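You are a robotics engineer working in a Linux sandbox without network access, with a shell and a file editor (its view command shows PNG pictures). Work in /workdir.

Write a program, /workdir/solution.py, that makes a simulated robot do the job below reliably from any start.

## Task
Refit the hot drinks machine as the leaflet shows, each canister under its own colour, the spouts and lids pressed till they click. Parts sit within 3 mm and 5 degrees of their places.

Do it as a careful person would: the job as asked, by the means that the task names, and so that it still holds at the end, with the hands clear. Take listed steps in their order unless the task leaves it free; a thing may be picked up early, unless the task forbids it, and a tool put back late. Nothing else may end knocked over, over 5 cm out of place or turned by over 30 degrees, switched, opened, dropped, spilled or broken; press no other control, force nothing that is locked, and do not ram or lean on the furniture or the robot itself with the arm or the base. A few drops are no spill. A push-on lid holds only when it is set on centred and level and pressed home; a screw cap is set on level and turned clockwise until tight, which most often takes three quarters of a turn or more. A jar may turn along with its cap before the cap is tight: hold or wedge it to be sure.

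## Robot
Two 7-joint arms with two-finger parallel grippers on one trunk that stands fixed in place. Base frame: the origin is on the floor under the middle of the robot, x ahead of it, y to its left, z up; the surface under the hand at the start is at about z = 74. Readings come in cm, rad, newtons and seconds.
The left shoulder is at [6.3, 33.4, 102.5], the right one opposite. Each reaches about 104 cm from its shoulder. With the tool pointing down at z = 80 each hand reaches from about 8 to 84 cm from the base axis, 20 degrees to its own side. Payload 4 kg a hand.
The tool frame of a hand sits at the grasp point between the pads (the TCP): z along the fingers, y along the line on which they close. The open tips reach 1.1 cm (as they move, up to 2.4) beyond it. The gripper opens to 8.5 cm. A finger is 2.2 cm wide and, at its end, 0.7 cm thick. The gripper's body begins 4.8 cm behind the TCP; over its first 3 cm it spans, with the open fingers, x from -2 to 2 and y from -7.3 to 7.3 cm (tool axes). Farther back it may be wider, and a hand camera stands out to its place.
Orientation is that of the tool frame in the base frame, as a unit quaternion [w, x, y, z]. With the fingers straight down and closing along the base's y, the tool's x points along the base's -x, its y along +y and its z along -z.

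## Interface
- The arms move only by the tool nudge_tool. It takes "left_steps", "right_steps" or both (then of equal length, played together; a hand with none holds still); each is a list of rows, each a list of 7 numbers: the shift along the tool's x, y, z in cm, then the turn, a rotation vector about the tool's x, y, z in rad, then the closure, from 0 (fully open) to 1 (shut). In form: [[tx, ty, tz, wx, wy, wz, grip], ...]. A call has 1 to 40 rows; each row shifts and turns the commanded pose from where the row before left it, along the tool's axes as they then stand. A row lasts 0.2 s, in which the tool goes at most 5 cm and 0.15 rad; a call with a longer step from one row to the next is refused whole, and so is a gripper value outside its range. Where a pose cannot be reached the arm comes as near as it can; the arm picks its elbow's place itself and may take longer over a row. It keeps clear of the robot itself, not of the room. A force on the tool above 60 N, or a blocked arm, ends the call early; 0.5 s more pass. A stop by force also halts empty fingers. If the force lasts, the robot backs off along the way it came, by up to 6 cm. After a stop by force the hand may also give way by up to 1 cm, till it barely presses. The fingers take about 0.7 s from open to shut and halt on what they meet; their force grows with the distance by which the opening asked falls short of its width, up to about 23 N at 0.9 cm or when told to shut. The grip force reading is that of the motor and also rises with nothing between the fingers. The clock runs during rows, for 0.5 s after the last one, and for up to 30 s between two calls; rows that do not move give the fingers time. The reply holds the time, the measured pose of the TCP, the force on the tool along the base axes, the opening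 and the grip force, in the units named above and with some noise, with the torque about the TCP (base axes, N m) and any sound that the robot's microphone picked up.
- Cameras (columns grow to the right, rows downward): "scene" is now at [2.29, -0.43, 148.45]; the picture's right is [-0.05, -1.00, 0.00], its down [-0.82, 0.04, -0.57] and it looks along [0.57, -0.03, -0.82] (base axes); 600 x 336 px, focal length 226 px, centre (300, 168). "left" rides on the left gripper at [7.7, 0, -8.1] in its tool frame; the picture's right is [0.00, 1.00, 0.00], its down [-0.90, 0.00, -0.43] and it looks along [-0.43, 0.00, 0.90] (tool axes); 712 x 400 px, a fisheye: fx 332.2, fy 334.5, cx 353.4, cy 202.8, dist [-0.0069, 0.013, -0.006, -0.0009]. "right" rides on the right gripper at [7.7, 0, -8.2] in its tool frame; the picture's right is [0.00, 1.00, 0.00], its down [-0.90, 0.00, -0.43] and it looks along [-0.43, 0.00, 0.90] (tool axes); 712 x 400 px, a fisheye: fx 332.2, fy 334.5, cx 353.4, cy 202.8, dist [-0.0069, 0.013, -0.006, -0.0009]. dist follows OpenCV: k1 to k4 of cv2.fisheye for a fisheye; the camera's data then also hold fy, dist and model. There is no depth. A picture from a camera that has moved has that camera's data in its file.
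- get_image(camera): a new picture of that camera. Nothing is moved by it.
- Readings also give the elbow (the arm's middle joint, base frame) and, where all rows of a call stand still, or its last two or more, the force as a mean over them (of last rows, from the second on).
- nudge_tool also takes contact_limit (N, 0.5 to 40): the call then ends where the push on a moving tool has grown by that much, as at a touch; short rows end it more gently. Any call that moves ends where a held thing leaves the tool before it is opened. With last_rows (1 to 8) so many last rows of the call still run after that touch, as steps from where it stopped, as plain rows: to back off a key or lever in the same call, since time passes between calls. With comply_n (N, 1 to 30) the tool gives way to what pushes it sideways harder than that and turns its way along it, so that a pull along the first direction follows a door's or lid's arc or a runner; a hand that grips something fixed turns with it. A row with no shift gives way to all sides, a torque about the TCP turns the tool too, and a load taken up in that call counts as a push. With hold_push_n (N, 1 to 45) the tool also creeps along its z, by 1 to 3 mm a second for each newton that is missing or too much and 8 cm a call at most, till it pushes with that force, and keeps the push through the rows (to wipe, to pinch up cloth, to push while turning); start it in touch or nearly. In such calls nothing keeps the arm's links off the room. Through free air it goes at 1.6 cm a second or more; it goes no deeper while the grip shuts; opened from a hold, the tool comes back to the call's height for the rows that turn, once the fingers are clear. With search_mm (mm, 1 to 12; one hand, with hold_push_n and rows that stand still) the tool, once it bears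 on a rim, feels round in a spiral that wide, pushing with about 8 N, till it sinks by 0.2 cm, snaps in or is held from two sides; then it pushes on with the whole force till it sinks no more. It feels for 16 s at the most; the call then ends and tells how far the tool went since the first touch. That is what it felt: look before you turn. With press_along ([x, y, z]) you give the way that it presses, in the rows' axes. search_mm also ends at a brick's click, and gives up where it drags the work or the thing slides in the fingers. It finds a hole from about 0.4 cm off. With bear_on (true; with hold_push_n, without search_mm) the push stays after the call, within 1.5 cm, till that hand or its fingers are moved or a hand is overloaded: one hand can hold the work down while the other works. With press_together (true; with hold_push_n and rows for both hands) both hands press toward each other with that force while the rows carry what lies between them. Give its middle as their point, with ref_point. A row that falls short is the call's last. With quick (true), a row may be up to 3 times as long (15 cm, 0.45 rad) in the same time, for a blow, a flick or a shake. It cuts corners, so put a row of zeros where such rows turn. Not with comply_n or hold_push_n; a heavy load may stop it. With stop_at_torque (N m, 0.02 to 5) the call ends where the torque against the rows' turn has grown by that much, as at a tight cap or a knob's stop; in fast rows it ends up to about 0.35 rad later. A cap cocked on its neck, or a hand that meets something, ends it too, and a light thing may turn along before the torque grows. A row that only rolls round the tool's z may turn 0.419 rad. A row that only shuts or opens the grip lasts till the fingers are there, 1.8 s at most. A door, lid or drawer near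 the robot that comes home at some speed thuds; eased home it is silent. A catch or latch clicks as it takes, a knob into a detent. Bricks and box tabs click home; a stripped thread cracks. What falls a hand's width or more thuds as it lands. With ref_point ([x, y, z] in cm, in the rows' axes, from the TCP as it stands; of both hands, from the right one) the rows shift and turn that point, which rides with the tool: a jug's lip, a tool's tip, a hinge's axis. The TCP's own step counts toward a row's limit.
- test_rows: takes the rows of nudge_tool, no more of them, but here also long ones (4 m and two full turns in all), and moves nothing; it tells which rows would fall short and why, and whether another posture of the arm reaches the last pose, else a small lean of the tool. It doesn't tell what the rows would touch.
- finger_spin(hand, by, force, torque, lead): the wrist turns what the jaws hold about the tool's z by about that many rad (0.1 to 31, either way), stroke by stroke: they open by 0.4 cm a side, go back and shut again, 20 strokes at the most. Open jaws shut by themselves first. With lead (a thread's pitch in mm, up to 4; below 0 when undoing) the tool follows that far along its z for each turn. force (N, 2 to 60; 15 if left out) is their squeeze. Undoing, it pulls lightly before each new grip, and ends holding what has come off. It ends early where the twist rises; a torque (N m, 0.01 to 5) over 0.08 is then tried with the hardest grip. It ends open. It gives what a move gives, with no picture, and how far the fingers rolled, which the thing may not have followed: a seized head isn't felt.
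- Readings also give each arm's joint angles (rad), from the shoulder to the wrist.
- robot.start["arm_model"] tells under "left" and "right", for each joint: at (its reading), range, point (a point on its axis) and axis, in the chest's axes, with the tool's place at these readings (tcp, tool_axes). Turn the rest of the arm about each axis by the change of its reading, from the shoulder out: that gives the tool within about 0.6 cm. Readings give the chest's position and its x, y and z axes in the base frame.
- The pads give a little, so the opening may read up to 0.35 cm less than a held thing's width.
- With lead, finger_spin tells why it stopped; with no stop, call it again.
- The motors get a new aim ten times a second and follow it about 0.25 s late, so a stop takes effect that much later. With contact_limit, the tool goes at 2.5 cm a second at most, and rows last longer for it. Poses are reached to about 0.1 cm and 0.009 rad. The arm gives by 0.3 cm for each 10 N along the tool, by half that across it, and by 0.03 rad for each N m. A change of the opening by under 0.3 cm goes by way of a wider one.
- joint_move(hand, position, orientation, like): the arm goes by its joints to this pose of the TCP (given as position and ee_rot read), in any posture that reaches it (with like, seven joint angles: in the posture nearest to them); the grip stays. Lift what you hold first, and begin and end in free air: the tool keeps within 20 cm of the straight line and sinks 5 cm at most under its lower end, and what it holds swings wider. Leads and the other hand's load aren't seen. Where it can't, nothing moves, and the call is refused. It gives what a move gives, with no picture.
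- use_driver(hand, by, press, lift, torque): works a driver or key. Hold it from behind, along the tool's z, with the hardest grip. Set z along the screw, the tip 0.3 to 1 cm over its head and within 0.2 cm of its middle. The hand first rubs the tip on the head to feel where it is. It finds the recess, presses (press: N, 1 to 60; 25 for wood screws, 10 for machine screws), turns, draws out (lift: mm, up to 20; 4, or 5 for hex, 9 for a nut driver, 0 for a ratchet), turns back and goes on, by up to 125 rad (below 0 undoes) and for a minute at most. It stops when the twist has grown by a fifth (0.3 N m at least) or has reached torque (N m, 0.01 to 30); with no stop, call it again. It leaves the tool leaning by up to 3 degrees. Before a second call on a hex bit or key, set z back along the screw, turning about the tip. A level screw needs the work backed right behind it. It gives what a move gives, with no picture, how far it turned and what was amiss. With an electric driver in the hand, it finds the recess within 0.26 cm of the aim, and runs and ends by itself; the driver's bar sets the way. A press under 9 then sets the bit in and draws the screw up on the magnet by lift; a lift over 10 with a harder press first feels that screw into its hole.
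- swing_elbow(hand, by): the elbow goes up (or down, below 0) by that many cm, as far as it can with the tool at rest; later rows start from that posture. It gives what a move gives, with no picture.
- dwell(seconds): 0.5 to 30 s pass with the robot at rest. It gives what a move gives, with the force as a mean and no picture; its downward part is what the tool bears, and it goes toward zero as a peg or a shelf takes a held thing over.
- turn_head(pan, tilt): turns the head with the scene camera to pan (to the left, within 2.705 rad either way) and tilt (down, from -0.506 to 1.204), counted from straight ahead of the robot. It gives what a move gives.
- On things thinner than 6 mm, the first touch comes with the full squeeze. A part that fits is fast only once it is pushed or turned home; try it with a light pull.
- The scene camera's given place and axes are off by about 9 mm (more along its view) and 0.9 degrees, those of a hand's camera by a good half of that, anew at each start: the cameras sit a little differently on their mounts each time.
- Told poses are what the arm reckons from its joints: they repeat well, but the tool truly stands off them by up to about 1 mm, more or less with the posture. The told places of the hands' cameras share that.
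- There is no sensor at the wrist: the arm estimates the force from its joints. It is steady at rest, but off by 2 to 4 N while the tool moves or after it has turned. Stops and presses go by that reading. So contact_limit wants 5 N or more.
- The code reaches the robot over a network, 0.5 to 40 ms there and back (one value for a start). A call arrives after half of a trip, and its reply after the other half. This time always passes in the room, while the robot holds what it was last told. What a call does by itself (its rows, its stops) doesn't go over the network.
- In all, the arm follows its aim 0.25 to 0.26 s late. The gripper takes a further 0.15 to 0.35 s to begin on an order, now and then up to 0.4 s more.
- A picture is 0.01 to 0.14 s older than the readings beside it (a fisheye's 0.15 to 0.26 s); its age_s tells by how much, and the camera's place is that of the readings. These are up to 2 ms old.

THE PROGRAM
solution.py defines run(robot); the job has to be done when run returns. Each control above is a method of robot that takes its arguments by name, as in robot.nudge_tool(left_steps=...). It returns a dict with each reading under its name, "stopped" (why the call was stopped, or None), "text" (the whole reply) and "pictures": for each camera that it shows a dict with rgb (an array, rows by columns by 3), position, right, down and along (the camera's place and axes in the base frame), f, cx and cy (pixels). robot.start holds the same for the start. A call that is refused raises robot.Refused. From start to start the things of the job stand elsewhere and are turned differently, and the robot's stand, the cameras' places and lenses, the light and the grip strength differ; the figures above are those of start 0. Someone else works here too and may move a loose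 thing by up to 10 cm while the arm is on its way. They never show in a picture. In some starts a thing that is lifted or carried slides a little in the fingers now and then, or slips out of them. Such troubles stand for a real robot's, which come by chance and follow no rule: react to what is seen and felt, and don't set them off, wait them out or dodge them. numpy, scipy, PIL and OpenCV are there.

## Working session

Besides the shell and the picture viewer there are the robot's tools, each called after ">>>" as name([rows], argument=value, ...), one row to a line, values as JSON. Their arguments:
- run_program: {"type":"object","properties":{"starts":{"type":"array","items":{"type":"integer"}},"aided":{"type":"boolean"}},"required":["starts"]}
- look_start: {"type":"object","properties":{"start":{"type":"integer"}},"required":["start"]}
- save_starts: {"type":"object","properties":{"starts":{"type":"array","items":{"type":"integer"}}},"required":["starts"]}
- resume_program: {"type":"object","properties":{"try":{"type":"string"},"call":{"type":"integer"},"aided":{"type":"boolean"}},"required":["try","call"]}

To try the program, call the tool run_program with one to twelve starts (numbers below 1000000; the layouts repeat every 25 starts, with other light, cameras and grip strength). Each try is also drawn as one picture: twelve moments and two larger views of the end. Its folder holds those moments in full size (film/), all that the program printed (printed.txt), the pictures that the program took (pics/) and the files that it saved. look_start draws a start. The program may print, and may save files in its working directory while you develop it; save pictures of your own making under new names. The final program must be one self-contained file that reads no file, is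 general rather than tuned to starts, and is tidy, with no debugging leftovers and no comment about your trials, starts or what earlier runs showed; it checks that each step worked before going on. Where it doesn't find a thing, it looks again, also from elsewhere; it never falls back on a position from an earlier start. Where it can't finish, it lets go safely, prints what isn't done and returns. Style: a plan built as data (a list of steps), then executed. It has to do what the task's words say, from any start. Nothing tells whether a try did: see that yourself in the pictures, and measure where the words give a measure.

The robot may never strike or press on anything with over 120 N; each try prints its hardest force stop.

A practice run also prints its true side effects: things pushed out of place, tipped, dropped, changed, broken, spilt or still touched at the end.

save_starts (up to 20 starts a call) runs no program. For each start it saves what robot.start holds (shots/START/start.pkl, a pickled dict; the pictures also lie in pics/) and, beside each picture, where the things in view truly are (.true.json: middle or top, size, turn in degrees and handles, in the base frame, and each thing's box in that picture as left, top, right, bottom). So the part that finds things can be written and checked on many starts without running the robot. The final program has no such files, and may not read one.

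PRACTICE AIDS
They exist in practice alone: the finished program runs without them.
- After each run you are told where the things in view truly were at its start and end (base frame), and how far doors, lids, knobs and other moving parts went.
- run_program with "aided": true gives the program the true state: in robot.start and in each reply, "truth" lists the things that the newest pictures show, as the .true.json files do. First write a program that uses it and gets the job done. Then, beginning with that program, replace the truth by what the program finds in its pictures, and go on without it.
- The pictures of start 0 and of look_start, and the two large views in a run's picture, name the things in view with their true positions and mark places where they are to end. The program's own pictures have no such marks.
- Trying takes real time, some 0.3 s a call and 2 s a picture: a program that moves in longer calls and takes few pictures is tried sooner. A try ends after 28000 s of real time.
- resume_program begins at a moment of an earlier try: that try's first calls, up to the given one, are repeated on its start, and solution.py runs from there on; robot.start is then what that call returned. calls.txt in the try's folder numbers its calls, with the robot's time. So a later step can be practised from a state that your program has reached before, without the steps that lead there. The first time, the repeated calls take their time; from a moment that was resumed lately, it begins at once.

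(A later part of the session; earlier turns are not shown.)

View /workdir/pics/s234.png

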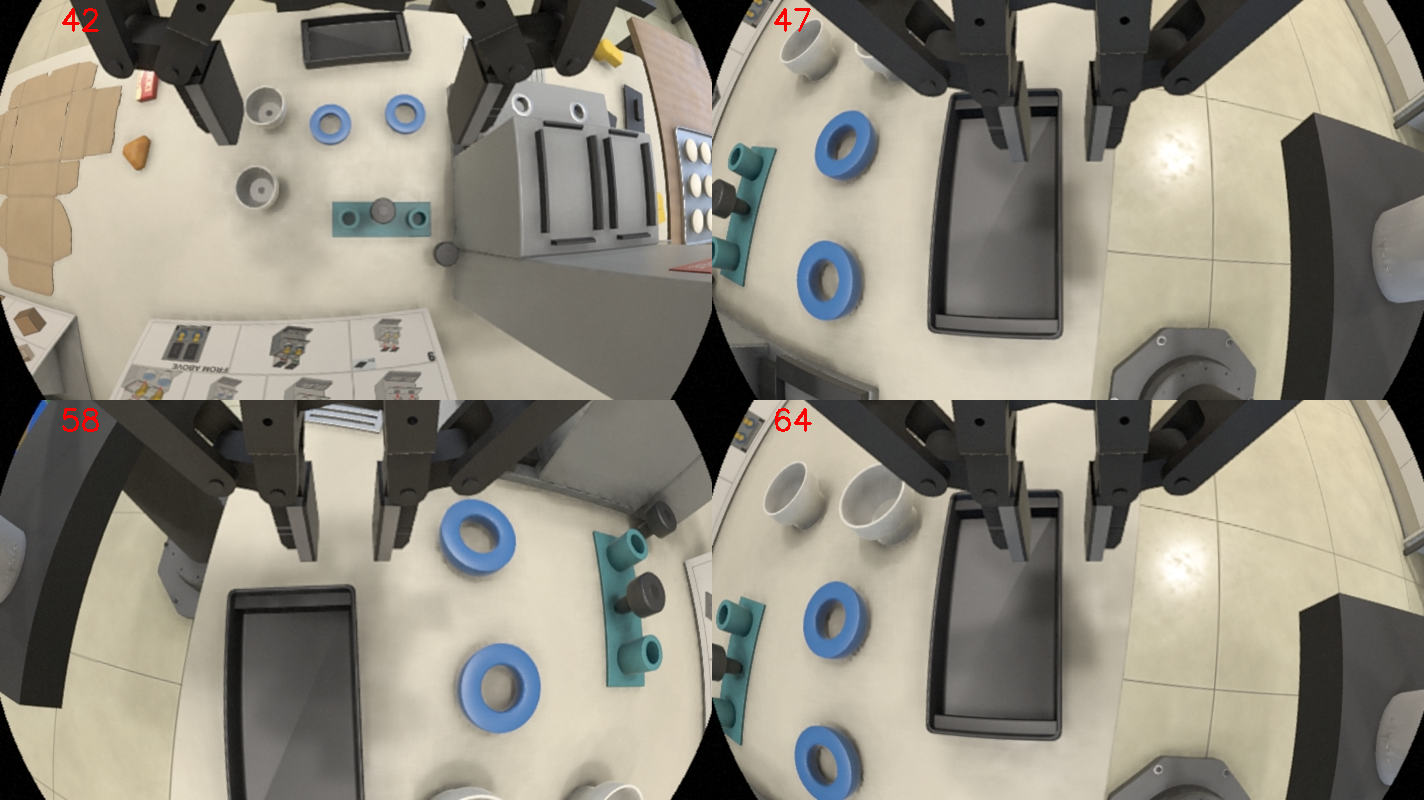

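View /workdir/pics/s235.png

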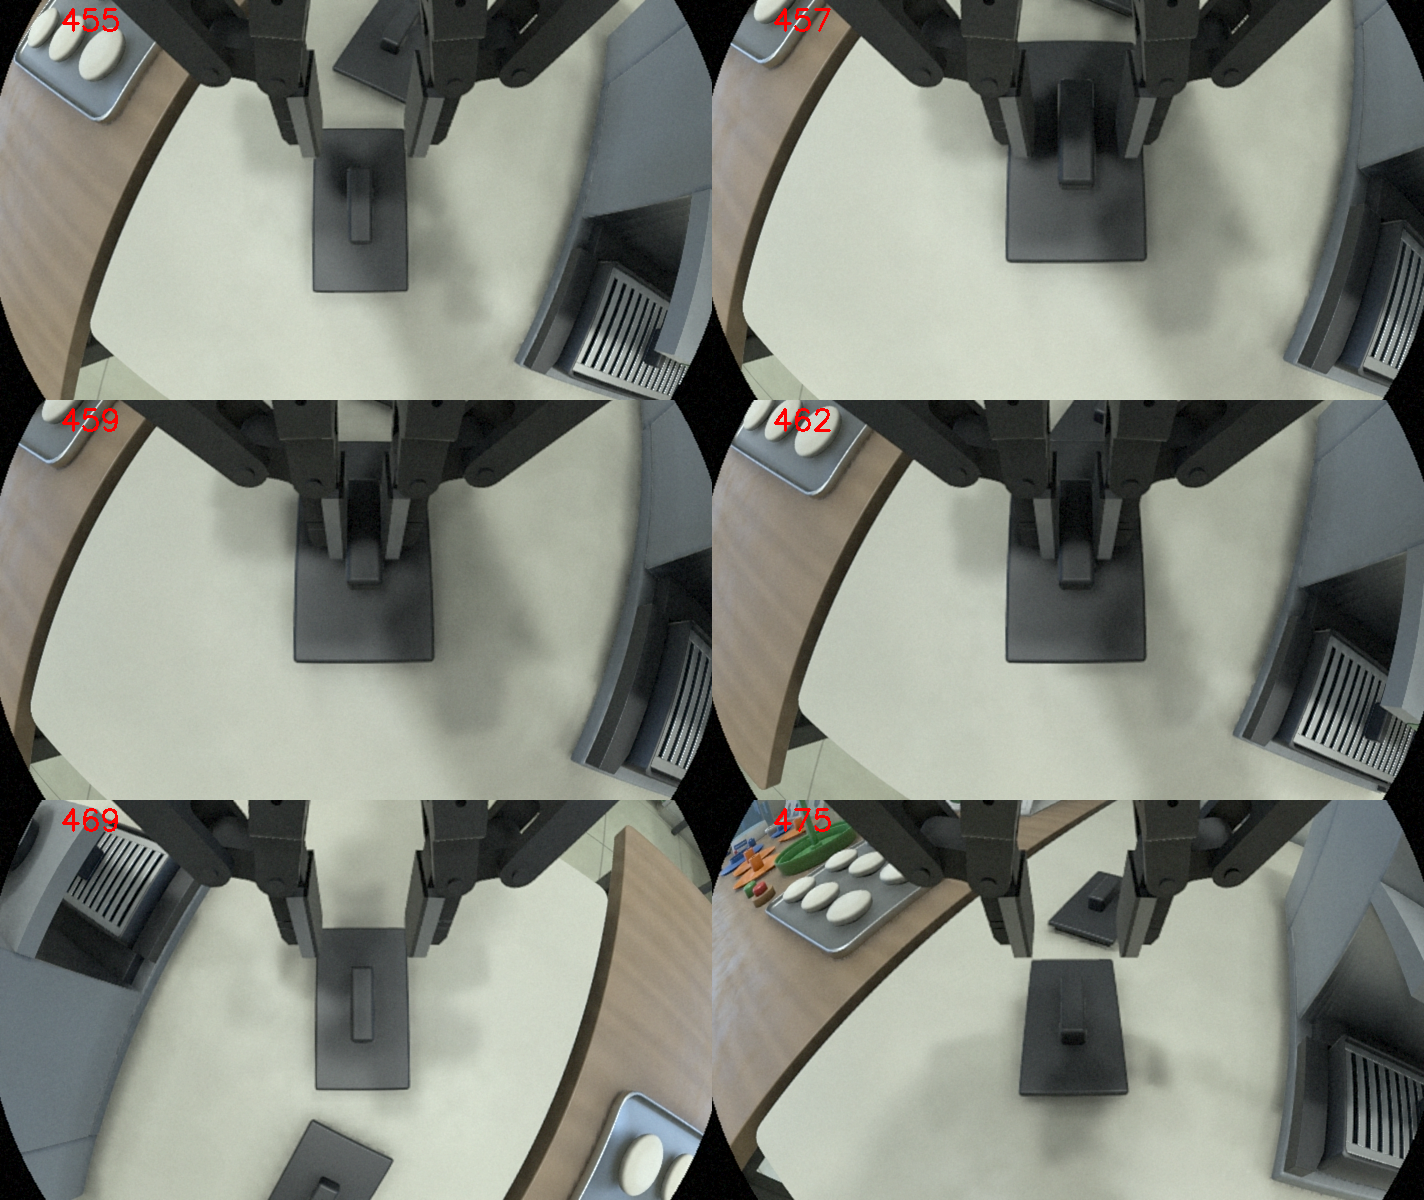

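>>> run_program(starts=[236,237,238,239,240,241,242,243,244,245,246,247], aided=false)

```text
start 236: the program ran to its end; ended at 962 s after 430 calls; force stops 0; side effects: none; picture: runs/028_start236/film.png
truly, at the start (base frame, cm): mixing funnel middle [62.1, -22.9, 76.2], turned -99.0 degrees; steam trap middle [51.5, -19.4, 74.9], turned -99.0 degrees; tea canister middle [74.4, 10.0, 79.2], turned -111.0 degrees; powder chute middle [40.9, 10.8, 76.2], turned 26.0 degrees; mixing funnel middle [56.0, -41.9, 76.2], turned -162.0 degrees; steam trap middle [73.9, -41.3, 74.9], turned -87.0 degrees; coffee canister middle [81.5, 23.1, 79.2], turned 48.0 degrees; powder chute middle [49.2, 29.4, 76.2], turned -168.0 degrees; drip tray middle [41.8, -31.0, 75.3], turned -94.0 degrees; drip grille middle [43.4, -4.6, 75.0], turned -95.0 degrees; whipper spout middle [68.9, -17.1, 76.3], turned -24.0 degrees; canister lid middle [52.2, 9.6, 75.2], turned -98.0 degrees; whipper spout middle [45.1, -18.8, 76.3], turned 1.0 degrees; canister lid middle [58.4, 25.8, 75.2], turned 37.0 degrees
truly, at the end (base frame, cm): mixing funnel middle [56.8, -9.4, 89.6], turned -144.0 degrees; steam trap middle [56.7, -0.6, 92.1], turned 156.0 degrees; tea canister middle [65.6, -0.5, 98.8], turned -90.0 degrees; powder chute middle [58.0, -9.4, 94.5], turned -90.0 degrees; mixing funnel middle [56.8, -0.6, 89.6], turned -179.0 degrees; steam trap middle [56.8, -9.4, 92.1], turned -80.0 degrees; coffee canister middle [65.6, -9.4, 98.8], turned -90.0 degrees; powder chute middle [57.9, -0.6, 94.5], turned -90.0 degrees; drip tray middle [54.7, -4.9, 76.5], turned 90.0 degrees; drip grille middle [54.8, -5.0, 78.1], turned -90.0 degrees; canister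 lid middle [66.9, -0.5, 104.8], turned -91.0 degrees; canister lid middle [66.9, -9.4, 104.8], turned -90.0 degrees; peanut bar middle [46.5, -63.5, 74.8], turned 5.0 degrees; snack box left front ear middle [43.1, -81.5, 74.1], turned to -0.0 degrees (shut 90.0, open 0.0); snack box left inner wall middle [53.0, -73.3, 74.1], turned to 0.0 degrees (shut 90.0, open 0.0); idli middle [56.2, 61.3, 75.5], turned -90.0 degrees
truly, parts that move: snack box left front ear turns from 90 (shut) to 0 (open) degrees: -0 at the start, -0 to -0 on the way, -0 at the end; snack box left inner wall turns from 90 (shut) to 0 (open) degrees: 0 at the start, 0 to 0 on the way, 0 at the end
steam trap: the steam trap has been moved

start 237: the program ran to its end; ended at 816 s after 371 calls; force stops 0; side effects: none; picture: runs/028_start237/film.png
truly, at the start (base frame, cm): mixing funnel middle [56.3, -25.5, 76.2], turned -89.0 degrees; steam trap middle [48.7, -27.8, 74.9], turned -98.0 degrees; tea canister middle [71.5, 13.4, 79.2], turned -83.0 degrees; powder chute middle [39.3, 16.6, 76.2], turned -95.0 degrees; mixing funnel middle [57.1, -37.0, 76.2], turned -18.0 degrees; steam trap middle [45.7, -45.9, 74.9], turned -12.0 degrees; coffee canister middle [79.3, 23.6, 79.2], turned -88.0 degrees; powder chute middle [45.5, 29.0, 76.2], turned 66.0 degrees; drip tray middle [38.2, -29.6, 75.3], turned -91.0 degrees; drip grille middle [36.4, -2.5, 75.0], turned -86.0 degrees; whipper spout middle [61.4, -16.7, 76.3], turned 170.0 degrees; canister lid middle [51.8, 9.3, 75.2], turned 85.0 degrees; whipper spout middle [59.1, -44.6, 76.3], turned 19.0 degrees; canister lid middle [59.5, 25.9, 75.2], turned -56.0 degrees
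truly, at the end (base frame, cm): steam trap middle [51.8, -9.4, 92.1], turned -83.0 degrees; tea canister middle [60.6, -0.6, 98.8], turned -89.0 degrees; powder chute middle [53.0, -9.4, 94.5], turned -90.0 degrees; mixing funnel middle [51.8, -9.4, 89.6], turned 12.0 degrees; steam trap middle [51.9, -0.5, 92.1], turned -26.0 degrees; coffee canister middle [60.7, -9.4, 98.8], turned -90.0 degrees; powder chute middle [53.1, -0.5, 94.5], turned -90.0 degrees; drip tray middle [49.7, -5.0, 76.5], turned 90.0 degrees; drip grille middle [49.8, -5.1, 78.1], turned -90.0 degrees; canister lid middle [62.1, -9.4, 104.8], turned 91.0 degrees; canister lid middle [61.9, -0.6, 104.8], turned 90.0 degrees; peanut bar middle [41.5, -63.5, 74.8], turned 5.0 degrees; snack box left front ear middle [38.1, -81.5, 74.1], turned to -0.0 degrees (shut 90.0, open 0.0); snack box left inner wall middle [48.0, -73.3, 74.1], turned to 0.0 degrees (shut 90.0, open 0.0); idli middle [51.2, 61.3, 75.5], turned -90.0 degrees; snack box left wall top middle [48.0, -77.0, 74.1], turned to 0.0 degrees (shut 90.0, open 0.0)
truly, parts that move: snack box left front ear turns from 90 (shut) to 0 (open) degrees: -0 at the start, -0 to -0 on the way, -0 at the end; snack box left inner wall turns from 90 (shut) to 0 (open) degrees: 0 at the start, 0 to 0 on the way, 0 at the end; snack box left wall top turns from 90 (shut) to 0 (open) degrees: 0 at the start, 0 to 0 on the way, 0 at the end
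spout: no free way for the left hand

start 238: the program ran to its end; ended at 784 s after 359 calls; force stops 0; side effects: none; picture: runs/028_start238/film.png
truly, at the start (base frame, cm): mixing funnel middle [59.5, -10.8, 76.2], turned 171.0 degrees; steam trap middle [48.9, -11.2, 74.9], turned -87.0 degrees; tea canister middle [69.8, 19.3, 79.2], turned 101.0 degrees; powder chute middle [44.9, 25.2, 76.2], turned 107.0 degrees; mixing funnel middle [56.2, -25.2, 76.2], turned 171.0 degrees; steam trap middle [47.9, -19.1, 74.9], turned -170.0 degrees; coffee canister middle [64.5, 34.6, 79.2], turned -126.0 degrees; powder chute middle [52.8, 38.4, 76.2], turned -160.0 degrees; drip tray middle [37.7, -27.5, 75.3], turned -86.0 degrees; drip grille middle [39.1, 3.5, 75.0], turned -92.0 degrees; whipper spout middle [70.6, -8.9, 76.9], turned -96.0 degrees; canister lid middle [55.0, 21.5, 75.2], turned 172.0 degrees; whipper spout middle [39.7, -12.4, 76.3], turned 17.0 degrees; canister lid middle [44.2, 36.5, 75.2], turned 19.0 degrees; spout holder middle [70.1, -13.4, 75.7], turned -96.0 degrees; idli middle [51.2, 55.7, 75.5], turned -90.0 degrees
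truly, at the end (base frame, cm): mixing funnel middle [51.8, 0.6, 89.6], turned 96.0 degrees; steam trap middle [51.7, 0.6, 92.1], turned -132.0 degrees; tea canister middle [60.6, 9.4, 98.8], turned -90.0 degrees; powder chute middle [53.0, 9.3, 94.5], turned -90.0 degrees; mixing funnel middle [51.8, 9.4, 89.6], turned -175.0 degrees; steam trap middle [51.8, 9.4, 92.1], turned -142.0 degrees; coffee canister middle [60.5, 0.6, 98.8], turned -90.0 degrees; powder chute middle [52.9, 0.6, 94.5], turned -90.0 degrees; drip tray middle [49.7, 4.9, 76.5], turned 90.0 degrees; drip grille middle [49.8, 4.9, 78.1], turned -90.0 degrees; canister lid middle [62.0, 9.4, 104.8], turned -90.0 degrees; canister lid middle [61.9, 0.6, 104.8], turned -90.0 degrees; snack box left front ear middle [38.1, -71.5, 74.1], turned to -0.0 degrees (shut 90.0, open 0.0); peanut bar middle [41.5, -53.5, 74.8], turned 5.0 degrees; snack box left wall top middle [48.0, -67.0, 74.1], turned to 0.0 degrees (shut 90.0, open 0.0); snack box left inner wall middle [48.0, -63.3, 74.1], turned to 0.0 degrees (shut 90.0, open 0.0)
truly, parts that move: snack box left front ear turns from 90 (shut) to 0 (open) degrees: -0 at the start, -0 to -0 on the way, -0 at the end; snack box left wall top turns from 90 (shut) to 0 (open) degrees: 0 at the start, 0 to 0 on the way, 0 at the end; snack box left inner wall turns from 90 (shut) to 0 (open) degrees: 0 at the start, 0 to 0 on the way, 0 at the end
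spout: the spout has been moved

start 239: the program ran to its end; ended at 992 s after 440 calls; force stops 0; side effects: none; picture: runs/028_start239/film.png
truly, at the start (base frame, cm): mixing funnel middle [60.3, -20.8, 76.2], turned -85.0 degrees; steam trap middle [46.7, -37.9, 74.9], turned -28.0 degrees; tea canister middle [72.3, 17.8, 79.2], turned 105.0 degrees; powder chute middle [47.5, 12.7, 76.2], turned -96.0 degrees; mixing funnel middle [62.6, -33.1, 76.2], turned -76.0 degrees; steam trap middle [52.5, -25.4, 74.9], turned -87.0 degrees; coffee canister middle [67.6, 27.0, 79.2], turned -90.0 degrees; powder chute middle [40.7, 18.9, 76.2], turned -109.0 degrees; drip tray middle [42.8, -19.5, 75.3], turned -84.0 degrees; drip grille middle [44.6, -0.1, 75.0], turned -87.0 degrees; whipper spout middle [72.4, -31.8, 76.3], turned 41.0 degrees; canister lid middle [62.0, 34.8, 75.2], turned 88.0 degrees; whipper spout middle [72.9, -20.0, 76.7], turned 21.0 degrees; canister lid middle [53.0, 24.1, 75.2], turned 25.0 degrees
truly, at the end (base frame, cm): mixing funnel middle [56.8, 4.4, 89.6], turned -70.0 degrees; steam trap middle [56.8, -4.3, 92.1], turned -43.0 degrees; tea canister middle [65.5, 4.4, 98.8], turned -90.0 degrees; powder chute middle [57.9, 4.4, 94.5], turned -90.0 degrees; mixing funnel middle [56.8, -4.3, 89.6], turned -105.0 degrees; steam trap middle [56.8, 4.4, 92.1], turned -72.0 degrees; coffee canister middle [65.6, -4.4, 98.8], turned -90.0 degrees; powder chute middle [58.0, -4.3, 94.5], turned -90.0 degrees; drip tray middle [54.7, 0.1, 76.5], turned 90.0 degrees; drip grille middle [54.8, 0.1, 78.1], turned -90.0 degrees; canister lid middle [66.9, -4.4, 104.8], turned -90.0 degrees; canister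 lid middle [66.9, 4.4, 104.8], turned -90.0 degrees; snack box left front ear middle [43.1, -76.5, 74.1], turned to -0.0 degrees (shut 90.0, open 0.0); peanut bar middle [46.5, -58.5, 74.8], turned 5.0 degrees; snack box left inner wall middle [53.0, -68.3, 74.1], turned to 0.0 degrees (shut 90.0, open 0.0); snack box left wall top middle [53.0, -72.0, 74.1], turned to 0.0 degrees (shut 90.0, open 0.0)
truly, parts that move: snack box left front ear turns from 90 (shut) to 0 (open) degrees: -0 at the start, -0 to -0 on the way, -0 at the end; snack box left inner wall turns from 90 (shut) to 0 (open) degrees: 0 at the start, 0 to 0 on the way, 0 at the end; snack box left wall top turns from 90 (shut) to 0 (open) degrees: 0 at the start, 0 to 0 on the way, 0 at the end
spout: stopped in row 12 (right hand): the held thing left the tool; the commanded pose is now the measured one
lid: the lid can't be set down as it is held

start 240: the program ran to its end; ended at 796 s after 370 calls; force stops 0; side effects: none; picture: runs/028_start240/film.png
truly, at the start (base frame, cm): mixing funnel middle [62.0, -18.7, 76.2], turned -88.0 degrees; steam trap middle [54.4, -22.4, 74.9], turned 93.0 degrees; tea canister middle [64.5, 13.9, 79.2], turned 83.0 degrees; powder chute middle [41.1, 15.6, 76.2], turned 50.0 degrees; mixing funnel middle [62.0, -26.7, 76.2], turned -87.0 degrees; steam trap middle [53.9, -38.3, 74.9], turned 155.0 degrees; coffee canister middle [80.4, 25.0, 79.2], turned 118.0 degrees; powder chute middle [60.2, 20.9, 76.2], turned -92.0 degrees; drip tray middle [42.5, -25.1, 75.3], turned -89.0 degrees; drip grille middle [42.5, -2.9, 75.0], turned -85.0 degrees; whipper spout middle [75.1, -24.2, 76.3], turned -116.0 degrees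; canister lid middle [65.1, 31.9, 75.2], turned -11.0 degrees; whipper spout middle [62.3, -36.6, 76.3], turned 143.0 degrees; canister lid middle [42.9, 26.5, 75.2], turned -24.0 degrees
truly, at the end (base frame, cm): mixing funnel middle [56.8, -4.4, 89.6], turned -58.0 degrees; steam trap middle [56.7, 4.4, 92.1], turned 108.0 degrees; tea canister middle [65.6, 4.4, 98.8], turned -90.0 degrees; powder chute middle [57.9, 4.5, 94.5], turned -90.0 degrees; mixing funnel middle [56.8, 4.4, 89.6], turned -57.0 degrees; steam trap middle [56.7, -4.4, 92.1], turned -175.0 degrees; coffee canister middle [65.6, -4.4, 98.8], turned -90.0 degrees; powder chute middle [57.8, -4.4, 94.5], turned -90.0 degrees; drip tray middle [54.7, 0.0, 76.5], turned 90.0 degrees; drip grille middle [54.8, 0.0, 78.1], turned -90.0 degrees; canister lid middle [66.9, -4.4, 104.8], turned -90.0 degrees; canister lid middle [66.9, 4.4, 104.8], turned -90.0 degrees; snack box left front ear middle [43.1, -76.5, 74.1], turned to -0.0 degrees (shut 90.0, open 0.0); peanut bar middle [46.5, -58.5, 74.8], turned 5.0 degrees; snack box left inner wall middle [53.0, -68.3, 74.1], turned to 0.0 degrees (shut 90.0, open 0.0); snack box left wall top middle [53.0, -72.0, 74.1], turned to 0.0 degrees (shut 90.0, open 0.0)
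truly, parts that move: snack box left front ear turns from 90 (shut) to 0 (open) degrees: -0 at the start, -0 to -0 on the way, -0 at the end; snack box left inner wall turns from 90 (shut) to 0 (open) degrees: 0 at the start, 0 to 0 on the way, 0 at the end; snack box left wall top turns from 90 (shut) to 0 (open) degrees: 0 at the start, 0 to 0 on the way, 0 at the end

start 241: the program ran to its end; ended at 722 s after 347 calls; force stops 0; side effects: none; picture: runs/028_start241/film.png
truly, at the start (base frame, cm): mixing funnel middle [52.7, -23.8, 76.2], turned -72.0 degrees; steam trap middle [39.1, -23.3, 74.9], turned 1.0 degrees; tea canister middle [81.9, 10.0, 79.2], turned -68.0 degrees; powder chute middle [33.5, 15.6, 76.2], turned 170.0 degrees; mixing funnel middle [50.4, -44.1, 76.2], turned 114.0 degrees; steam trap middle [49.4, -33.0, 74.9], turned -96.0 degrees; coffee canister middle [60.1, 25.9, 79.2], turned 175.0 degrees; powder chute middle [38.5, 31.7, 76.2], turned -91.0 degrees; drip tray middle [39.0, -40.4, 75.3], turned -89.0 degrees; drip grille middle [39.1, -6.6, 75.0], turned 85.0 degrees; whipper spout middle [67.8, -40.3, 76.3], turned 79.0 degrees; canister lid middle [58.3, 13.1, 75.2], turned 89.0 degrees; whipper spout middle [58.3, -38.5, 76.3], turned -163.0 degrees; canister lid middle [42.4, 14.1, 75.2], turned 4.0 degrees
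truly, at the end (base frame, cm): mixing funnel middle [51.8, -9.4, 89.6], turned -57.0 degrees; steam trap middle [51.8, -0.7, 92.1], turned 16.0 degrees; tea canister middle [60.6, -0.6, 98.8], turned -90.0 degrees; powder chute middle [53.0, -0.6, 94.5], turned -90.0 degrees; steam trap middle [51.8, -9.4, 92.1], turned -127.0 degrees; coffee canister middle [60.6, -9.5, 98.8], turned -90.0 degrees; powder chute middle [52.9, -9.4, 94.5], turned -90.0 degrees; drip tray middle [49.7, -4.9, 76.5], turned 90.0 degrees; drip grille middle [49.8, -4.9, 78.1], turned 90.0 degrees; canister lid middle [61.9, -0.6, 104.8], turned 90.0 degrees; canister lid middle [62.0, -9.5, 104.8], turned 91.0 degrees; peanut bar middle [41.5, -63.5, 74.8], turned 5.0 degrees; snack box left front ear middle [38.1, -81.5, 74.1], turned to -0.0 degrees (shut 90.0, open 0.0); snack box left inner wall middle [48.0, -73.3, 74.1], turned to 0.0 degrees (shut 90.0, open 0.0); idli middle [51.2, 61.3, 75.5], turned -90.0 degrees; snack box left wall top middle [48.0, -77.0, 74.1], turned to 0.0 degrees (shut 90.0, open 0.0)
truly, parts that move: snack box left front ear turns from 90 (shut) to 0 (open) degrees: -0 at the start, -0 to -0 on the way, -0 at the end; snack box left inner wall turns from 90 (shut) to 0 (open) degrees: 0 at the start, 0 to 0 on the way, 0 at the end; snack box left wall top turns from 90 (shut) to 0 (open) degrees: 0 at the start, 0 to 0 on the way, 0 at the end

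start 242: the program ran to its end; ended at 925 s after 448 calls; force stops 0; side effects: none; picture: runs/028_start242/film.png
truly, at the start (base frame, cm): mixing funnel middle [53.1, -2.8, 76.2], turned -155.0 degrees; steam trap middle [43.7, -11.6, 74.9], turned -88.0 degrees; tea canister middle [58.9, 23.7, 79.2], turned -91.0 degrees; powder chute middle [38.7, 32.4, 76.2], turned -34.0 degrees; mixing funnel middle [32.4, -13.8, 76.2], turned 178.0 degrees; steam trap middle [63.1, -26.5, 74.9], turned 149.0 degrees; coffee canister middle [75.2, 32.5, 79.2], turned 69.0 degrees; powder chute middle [48.1, 32.5, 76.2], turned -40.0 degrees; drip tray middle [39.8, -27.3, 75.3], turned -163.0 degrees; drip grille middle [31.8, 11.8, 75.0], turned -89.0 degrees; whipper spout middle [31.7, -0.5, 76.3], turned 50.0 degrees; canister lid middle [33.5, 24.1, 75.2], turned -89.0 degrees; whipper spout middle [63.1, -11.1, 75.6], turned -175.0 degrees; canister lid middle [60.6, 43.2, 75.2], turned 105.0 degrees; spout holder middle [67.2, -10.8, 75.7], turned -95.0 degrees
truly, at the end (base frame, cm): mixing funnel middle [46.7, 5.6, 89.6], turned 127.0 degrees; steam trap middle [46.8, 14.4, 92.1], turned -88.0 degrees; tea canister middle [55.6, 14.4, 98.8], turned -90.0 degrees; powder chute middle [47.9, 5.6, 94.5], turned -89.0 degrees; mixing funnel middle [46.8, 14.4, 89.6], turned 178.0 degrees; steam trap middle [46.7, 5.6, 92.1], turned 86.0 degrees; coffee canister middle [55.6, 5.7, 98.8], turned -90.0 degrees; powder chute middle [47.9, 14.4, 94.5], turned -90.0 degrees; drip tray middle [44.7, 9.9, 76.5], turned -90.0 degrees; drip grille middle [44.8, 9.8, 78.1], turned -90.0 degrees; whipper spout middle [46.8, 14.4, 85.9],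 turned 50.0 degrees; canister lid middle [57.0, 5.7, 104.8], turned 89.0 degrees; whipper spout middle [46.8, 5.6, 85.9], turned 67.0 degrees; canister lid middle [56.9, 14.4, 104.8], turned -90.0 degrees; snack box left front ear middle [33.1, -66.5, 74.1], turned to -0.0 degrees (shut 90.0, open 0.0); snack box front wall middle [33.0, -80.0, 74.1], turned to 0.0 degrees (shut 90.0, open 0.0)
truly, parts that move: snack box left front ear turns from 90 (shut) to 0 (open) degrees: -0 at the start, -0 to -0 on the way, -0 at the end; snack box front wall turns from 90 (shut) to 0 (open) degrees: 0 at the start, 0 to 0 on the way, 0 at the end; snack box left inner wall turns from 90 (shut) to 0 (open) degrees: 0 at the start, 0 to 0 on the way, 0 at the end; snack box left outer wall turns from 90 (shut) to 0 (open) degrees: 0 at the start, 0 to 0 on the way, 0 at the end; snack box left wall top turns from 90 (shut) to 0 (open) degrees: 0 at the start, 0 to 0 on the way, 0 at the end
spout: stopped in row 13 (right hand): the held thing left the tool; the commanded pose is now the measured one
steam trap: stopped in row 18 (right hand): the held thing left the tool; the commanded pose is now the measured one
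tea canister: stopped in row 14 (left hand): the held thing left the tool; the commanded pose is now the measured one

start 243: the program ran to its end; ended at 906 s after 396 calls; force stops 0; side effects: none; picture: runs/028_start243/film.png
truly, at the start (base frame, cm): mixing funnel middle [62.4, 5.6, 76.2], turned -99.0 degrees; steam trap middle [53.1, 6.8, 74.9], turned 124.0 degrees; tea canister middle [83.9, 37.6, 79.2], turned 41.0 degrees; powder chute middle [43.4, 42.9, 76.2], turned -85.0 degrees; mixing funnel middle [70.8, -19.3, 76.2], turned 151.0 degrees; steam trap middle [55.7, -13.4, 74.9], turned -47.0 degrees; coffee canister middle [68.5, 37.3, 79.2], turned 66.0 degrees; powder chute middle [57.3, 46.6, 76.2], turned 98.0 degrees; drip tray middle [42.1, -5.4, 75.3], turned -84.0 degrees; drip grille middle [43.7, 25.2, 75.0], turned -81.0 degrees; whipper spout middle [79.3, 8.2, 76.3], turned 141.0 degrees; canister lid middle [53.8, 37.9, 75.2], turned -88.0 degrees; whipper spout middle [63.4, -2.5, 76.3], turned -100.0 degrees; canister lid middle [56.6, 55.8, 75.2], turned -78.0 degrees
truly, at the end (base frame, cm): mixing funnel middle [56.8, 24.4, 89.6], turned -174.0 degrees; steam trap middle [56.8, 15.5, 92.1], turned 64.0 degrees; tea canister middle [65.6, 24.3, 98.8], turned -90.0 degrees; powder chute middle [57.9, 15.5, 94.5], turned -90.0 degrees; mixing funnel middle [56.8, 15.6, 89.6], turned -179.0 degrees; steam trap middle [56.8, 24.4, 92.1], turned -33.0 degrees; coffee canister middle [65.6, 15.5, 98.8], turned -90.0 degrees; powder chute middle [58.0, 24.4, 94.5], turned -90.0 degrees; drip tray middle [54.7, 19.9, 76.5], turned 90.0 degrees; drip grille middle [54.8, 19.9, 78.1], turned -90.0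 degrees; canister lid middle [66.9, 15.5, 104.8], turned 90.0 degrees; canister lid middle [66.9, 24.3, 104.8], turned -90.0 degrees; snack box front wall middle [43.0, -70.0, 74.1], turned to 0.0 degrees (shut 90.0, open 0.0); snack box left front ear middle [43.1, -56.5, 74.1], turned to -0.0 degrees (shut 90.0, open 0.0); snack box right front ear middle [43.1, -83.5, 74.1], turned to -0.0 degrees (shut 90.0, open 0.0); snack box middle [53.0, -70.0, 74.1], turned -90.0 degrees
truly, parts that move: snack box front wall turns from 90 (shut) to 0 (open) degrees: 0 at the start, 0 to 0 on the way, 0 at the end; snack box left front ear turns from 90 (shut) to 0 (open) degrees: -0 at the start, -0 to -0 on the way, -0 at the end; snack box right front ear turns from 90 (shut) to 0 (open) degrees: -0 at the start, -0 to -0 on the way, -0 at the end

start 244: the program ran to its end; ended at 876 s after 396 calls; force stops 0; side effects: none; picture: runs/028_start244/film.png
truly, at the start (base frame, cm): mixing funnel middle [48.0, 0.1, 76.2], turned -89.0 degrees; steam trap middle [52.7, -18.0, 74.9], turned -90.0 degrees; tea canister middle [76.8, 15.2, 79.2], turned -91.0 degrees; powder chute middle [44.7, 10.1, 76.2], turned 168.0 degrees; mixing funnel middle [55.0, -40.8, 76.2], turned -153.0 degrees; steam trap middle [54.7, -27.4, 74.9], turned -42.0 degrees; coffee canister middle [69.0, 31.4, 79.2], turned -54.0 degrees; powder chute middle [62.5, 16.8, 76.2], turned 4.0 degrees; drip tray middle [42.8, -27.7, 75.3], turned -81.0 degrees; drip grille middle [39.7, -4.3, 75.0], turned -89.0 degrees; whipper spout middle [54.9, -11.7, 76.3], turned -165.0 degrees; canister lid middle [49.5, 20.3, 75.2], turned -65.0 degrees; whipper spout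 middle [60.8, -15.1, 76.3], turned -114.0 degrees; canister lid middle [54.7, 31.7, 75.2], turned 110.0 degrees
truly, at the end (base frame, cm): mixing funnel middle [56.8, -4.4, 89.6], turned -75.0 degrees; steam trap middle [56.7, -4.4, 92.1], turned -45.0 degrees; tea canister middle [65.7, 4.4, 98.8], turned -90.0 degrees; powder chute middle [58.0, 4.5, 94.5], turned -90.0 degrees; mixing funnel middle [56.8, 4.4, 89.6], turned -168.0 degrees; steam trap middle [56.8, 4.5, 92.1], turned -12.0 degrees; coffee canister middle [65.6, -4.4, 98.8], turned -90.0 degrees; powder chute middle [57.9, -4.3, 94.5], turned -90.0 degrees; drip tray middle [54.7, 0.1, 76.5], turned 90.0 degrees; drip grille middle [54.8, 0.2, 78.1], turned -90.0 degrees; canister lid middle [67.0, 4.4, 104.8], turned -90.0 degrees; canister lid middle [66.9, -4.4, 104.8], turned 90.0 degrees; snack box left front ear middle [43.1, -76.5, 74.1], turned to -0.0 degrees (shut 90.0, open 0.0); peanut bar middle [46.5, -58.5, 74.8], turned 5.0 degrees; snack box left inner wall middle [53.0, -68.3, 74.1], turned to 0.0 degrees (shut 90.0, open 0.0); snack box left wall top middle [53.0, -72.0, 74.1], turned to 0.0 degrees (shut 90.0, open 0.0)
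truly, parts that move: snack box left front ear turns from 90 (shut) to 0 (open) degrees: -0 at the start, -0 to -0 on the way, -0 at the end; snack box left inner wall turns from 90 (shut) to 0 (open) degrees: 0 at the start, 0 to 0 on the way, 0 at the end; snack box left wall top turns from 90 (shut) to 0 (open) degrees: 0 at the start, 0 to 0 on the way, 0 at the end

start 245: the program ran to its end; ended at 813 s after 382 calls; force stops 0; side effects: none; picture: runs/028_start245/film.png
truly, at the start (base frame, cm): mixing funnel middle [57.1, -42.9, 76.2], turned -141.0 degrees; steam trap middle [46.7, -45.4, 74.9], turned -82.0 degrees; tea canister middle [62.7, -6.8, 79.2], turned -88.0 degrees; powder chute middle [50.1, -13.2, 76.2], turned -84.0 degrees; mixing funnel middle [56.5, -52.0, 76.2], turned -90.0 degrees; steam trap middle [47.1, -53.3, 74.9], turned -180.0 degrees; coffee canister middle [80.7, -8.0, 79.2], turned 169.0 degrees; powder chute middle [39.8, -0.1, 76.2], turned 114.0 degrees; drip tray middle [37.8, -52.6, 75.3], turned -88.0 degrees; drip grille middle [38.3, -28.3, 75.0], turned -89.0 degrees; whipper spout middle [51.9, -61.2, 76.3], turned -99.0 degrees; canister lid middle [63.9, 5.5, 75.2], turned -61.0 degrees; whipper spout middle [58.0, -61.1, 76.3], turned -176.0 degrees; canister lid middle [48.0, -1.9, 75.2], turned 3.0 degrees
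truly, at the end (base frame, cm): mixing funnel middle [51.8, -29.4, 89.6], turned -6.0 degrees; steam trap middle [51.9, -29.4, 92.1], turned -67.0 degrees; tea canister middle [60.6, -20.7, 98.8], turned -90.0 degrees; powder chute middle [53.1, -29.4, 94.5], turned -90.0 degrees; mixing funnel middle [51.8, -20.6, 89.6], turned -120.0 degrees; steam trap middle [51.8, -20.5, 92.1], turned 165.0 degrees; coffee canister middle [60.6, -29.5, 98.8], turned -90.0 degrees; powder chute middle [53.0, -20.5, 94.5], turned -91.0 degrees; drip tray middle [49.7, -25.0, 76.5], turned -90.0 degrees; drip grille middle [49.8, -25.0, 78.1], turned -90.0 degrees; whipper spout middle [51.8, -20.6, 85.9], turned -99.0 degrees; canister lid middle [61.9, -29.5, 104.8], turned -90.0 degrees; whipper spout middle [51.8, -29.4, 85.9], turned 169.0 degrees; canister lid middle [61.9, -20.7, 104.8], turned -90.0 degrees; peanut bar middle [41.5, -83.5, 74.8], turned 5.0 degrees

start 246: the program ran to its end; ended at 807 s after 367 calls; force stops 0; side effects: none; picture: runs/028_start246/film.png
truly, at the start (base frame, cm): mixing funnel middle [55.3, -17.7, 76.2], turned -180.0 degrees; steam trap middle [47.9, -17.5, 74.9], turned -88.0 degrees; tea canister middle [66.2, 16.5, 79.2], turned -28.0 degrees; powder chute middle [35.1, 33.7, 76.2], turned -19.0 degrees; mixing funnel middle [55.8, -35.3, 76.2], turned -3.0 degrees; steam trap middle [50.9, -26.0, 74.9], turned -96.0 degrees; coffee canister middle [62.0, 33.6, 79.2], turned -101.0 degrees; powder chute middle [49.9, 32.4, 76.2], turned -40.0 degrees; drip tray middle [39.2, -29.1, 75.3], turned 91.0 degrees; drip grille middle [38.9, -3.3, 75.0], turned -83.0 degrees; whipper spout middle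 [70.4, -34.4, 76.3], turned 125.0 degrees; canister lid middle [42.4, 16.3, 75.2], turned -11.0 degrees; whipper spout middle [57.7, -28.0, 76.3], turned 102.0 degrees; canister lid middle [53.3, 22.1, 75.2], turned -93.0 degrees
truly, at the end (base frame, cm): mixing funnel middle [51.8, -4.4, 89.6], turned 120.0 degrees; steam trap middle [51.8, -4.5, 92.1], turned -61.0 degrees; tea canister middle [60.6, 4.4, 98.8], turned -90.0 degrees; powder chute middle [53.0, -4.4, 94.5], turned -90.0 degrees; mixing funnel middle [51.8, 4.4, 89.6], turned -33.0 degrees; steam trap middle [51.9, 4.4, 92.1], turned -81.0 degrees; coffee canister middle [60.6, -4.4, 98.8], turned -90.0 degrees; powder chute middle [53.1, 4.3, 94.5], turned -90.0 degrees; drip tray middle [49.7, 0.1, 76.5], turned -90.0 degrees; drip grille middle [49.8, 0.2, 78.1], turned -90.0 degrees; canister lid middle [61.9, -4.4, 104.8], turned -90.0 degrees; canister lid middle [61.9, 4.4, 104.8], turned 90.0 degrees; peanut bar middle [41.5, -58.5, 74.8], turned 5.0 degrees; snack box left front ear middle [38.1, -76.5, 74.1], turned to -0.0 degrees (shut 90.0, open 0.0); snack box left inner wall middle [48.0, -68.3, 74.1], turned to 0.0 degrees (shut 90.0, open 0.0); snack box left wall top middle [48.0, -72.0, 74.1], turned to 0.0 degrees (shut 90.0, open 0.0)
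truly, parts that move: snack box left front ear turns from 90 (shut) to 0 (open) degrees: -0 at the start, -0 to -0 on the way, -0 at the end; snack box left inner wall turns from 90 (shut) to 0 (open) degrees: 0 at the start, 0 to 0 on the way, 0 at the end; snack box left wall top turns from 90 (shut) to 0 (open) degrees: 0 at the start, 0 to 0 on the way, 0 at the end
steam trap: the steam trap has been moved

start 247: the program ran to its end; ended at 844 s after 380 calls; force stops 0; side effects: none; picture: runs/028_start247/film.png
truly, at the start (base frame, cm): mixing funnel middle [66.7, -24.6, 76.2], turned 31.0 degrees; steam trap middle [57.7, -3.0, 74.9], turned -90.0 degrees; tea canister middle [75.0, 33.4, 79.2], turned 102.0 degrees; powder chute middle [46.7, 42.0, 76.2], turned 126.0 degrees; mixing funnel middle [66.6, 1.9, 76.2], turned 133.0 degrees; steam trap middle [61.4, -13.9, 74.9], turned -26.0 degrees; coffee canister middle [72.6, 42.0, 79.2], turned -90.0 degrees; powder chute middle [73.4, 49.6, 76.2], turned 179.0 degrees; drip tray middle [48.3, -7.0, 75.3], turned -87.0 degrees; drip grille middle [49.6, 15.3, 75.0], turned -104.0 degrees; whipper spout middle [48.4, -22.0, 76.3], turned -146.0 degrees; canister lid middle [49.5, 30.8, 75.2], turned 53.0 degrees; whipper spout middle [75.5, 1.0, 75.6], turned -2.0 degrees; canister lid middle [58.3, 44.1, 75.2], turned -4.0 degrees
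truly, at the end (base frame, cm): mixing funnel middle [61.8, 19.4, 89.6], turned 76.0 degrees; steam trap middle [61.7, 19.4, 92.1], turned -105.0 degrees; tea canister middle [70.6, 19.4, 98.8], turned -90.0 degrees; powder chute middle [62.9, 19.4, 94.5], turned -90.0 degrees; mixing funnel middle [61.8, 10.6, 89.6], turned 58.0 degrees; steam trap middle [61.7, 10.6, 92.1], turned -116.0 degrees; coffee canister middle [70.5, 10.6, 98.8], turned -90.0 degrees; powder chute middle [62.8, 10.5, 94.5], turned -90.0 degrees; drip tray middle [59.7, 15.0, 76.5], turned 90.0 degrees; drip grille middle [59.8, 15.0, 78.1], turned -90.0 degrees; canister lid middle [71.9, 10.6, 104.8], turned 89.0 degrees; canister lid middle [71.9, 19.4, 104.8], turned 90.0 degrees; snack box left front ear middle [48.1, -61.5, 74.1], turned to -0.0 degrees (shut 90.0, open 0.0); snack box front wall middle [48.0, -75.0, 74.1], turned to 0.0 degrees (shut 90.0, open 0.0)
truly, parts that move: snack box left front ear turns from 90 (shut) to 0 (open) degrees: -0 at the start, -0 to -0 on the way, -0 at the end; snack box front wall turns from 90 (shut) to 0 (open) degrees: 0 at the start, 0 to 0 on the way, 0 at the end
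```

```bash
cd /workdir; md5sum solution.py runs/02[78]_start*/solution.py | cut -c1-32 | sort | uniq -c; python3 dev/lint.py; echo "file access / leftovers:"; grep -n "open(\|pickle\|# dev\|truth\|note(" solution.py; echo "not done:"; grep -l "not done\|giving up" runs/02[78]_start*/printed.txt; echo "slips out:"; grep -c "left the tool" runs/02[78]_start*/printed.txt | grep -v ":0"; echo "other messages:"; grep -v "left the tool" runs/02[78]_start*/printed.txt
```

```text
     25 4e93a57780ad2cb5137df1f3e2717be7
attrs never read set()
undefined set()
file access / leftovers:
not done:
slips out:
runs/027_start223/printed.txt:2
runs/027_start232/printed.txt:2
runs/027_start233/printed.txt:1
runs/027_start235/printed.txt:2
runs/028_start239/printed.txt:1
runs/028_start242/printed.txt:3
other messages:
runs/027_start223/printed.txt:spout: the spout has been moved
runs/027_start226/printed.txt:coffee canister: the coffee canister has been moved
runs/027_start231/printed.txt:coffee canister: the coffee canister has been moved
runs/027_start232/printed.txt:drip tray: the fingers met something at the drip tray
runs/027_start232/printed.txt:drip tray: the drip tray has been moved
runs/027_start234/printed.txt:drip tray: the fingers met something at the drip tray
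runs/027_start234/printed.txt:drip tray: the drip tray has been moved
runs/027_start235/printed.txt:tea canister: the tea canister has been moved
runs/027_start235/printed.txt:lid: no free way for the left hand
runs/028_start236/printed.txt:steam trap: the steam trap has been moved
runs/028_start237/printed.txt:spout: no free way for the left hand
runs/028_start238/printed.txt:spout: the spout has been moved
runs/028_start239/printed.txt:lid: the lid can't be set down as it is held
runs/028_start246/printed.txt:steam trap: the steam trap has been moved
```

View /workdir/runs/028_start242/film.png

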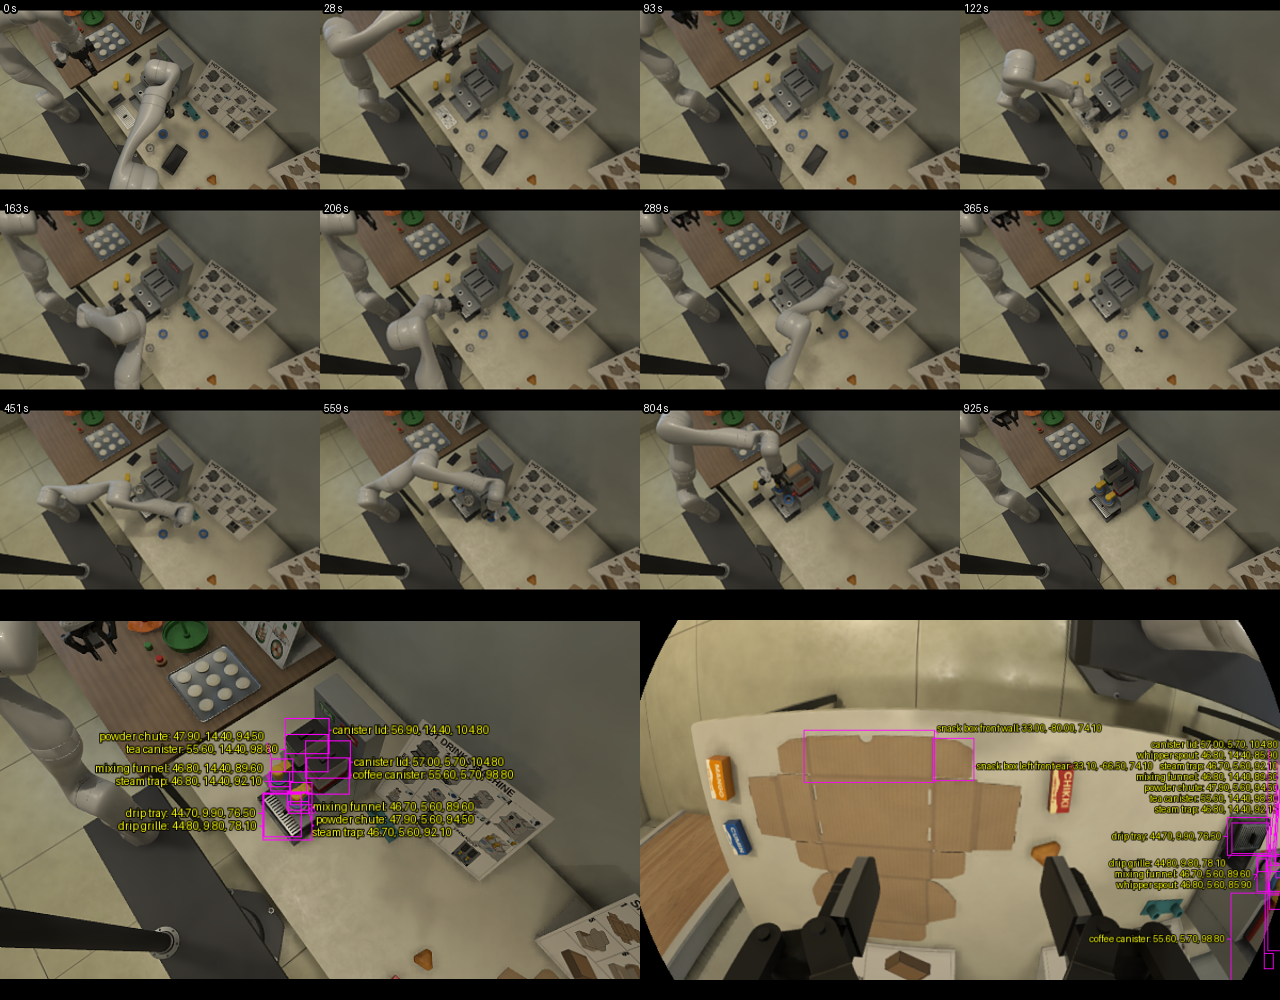

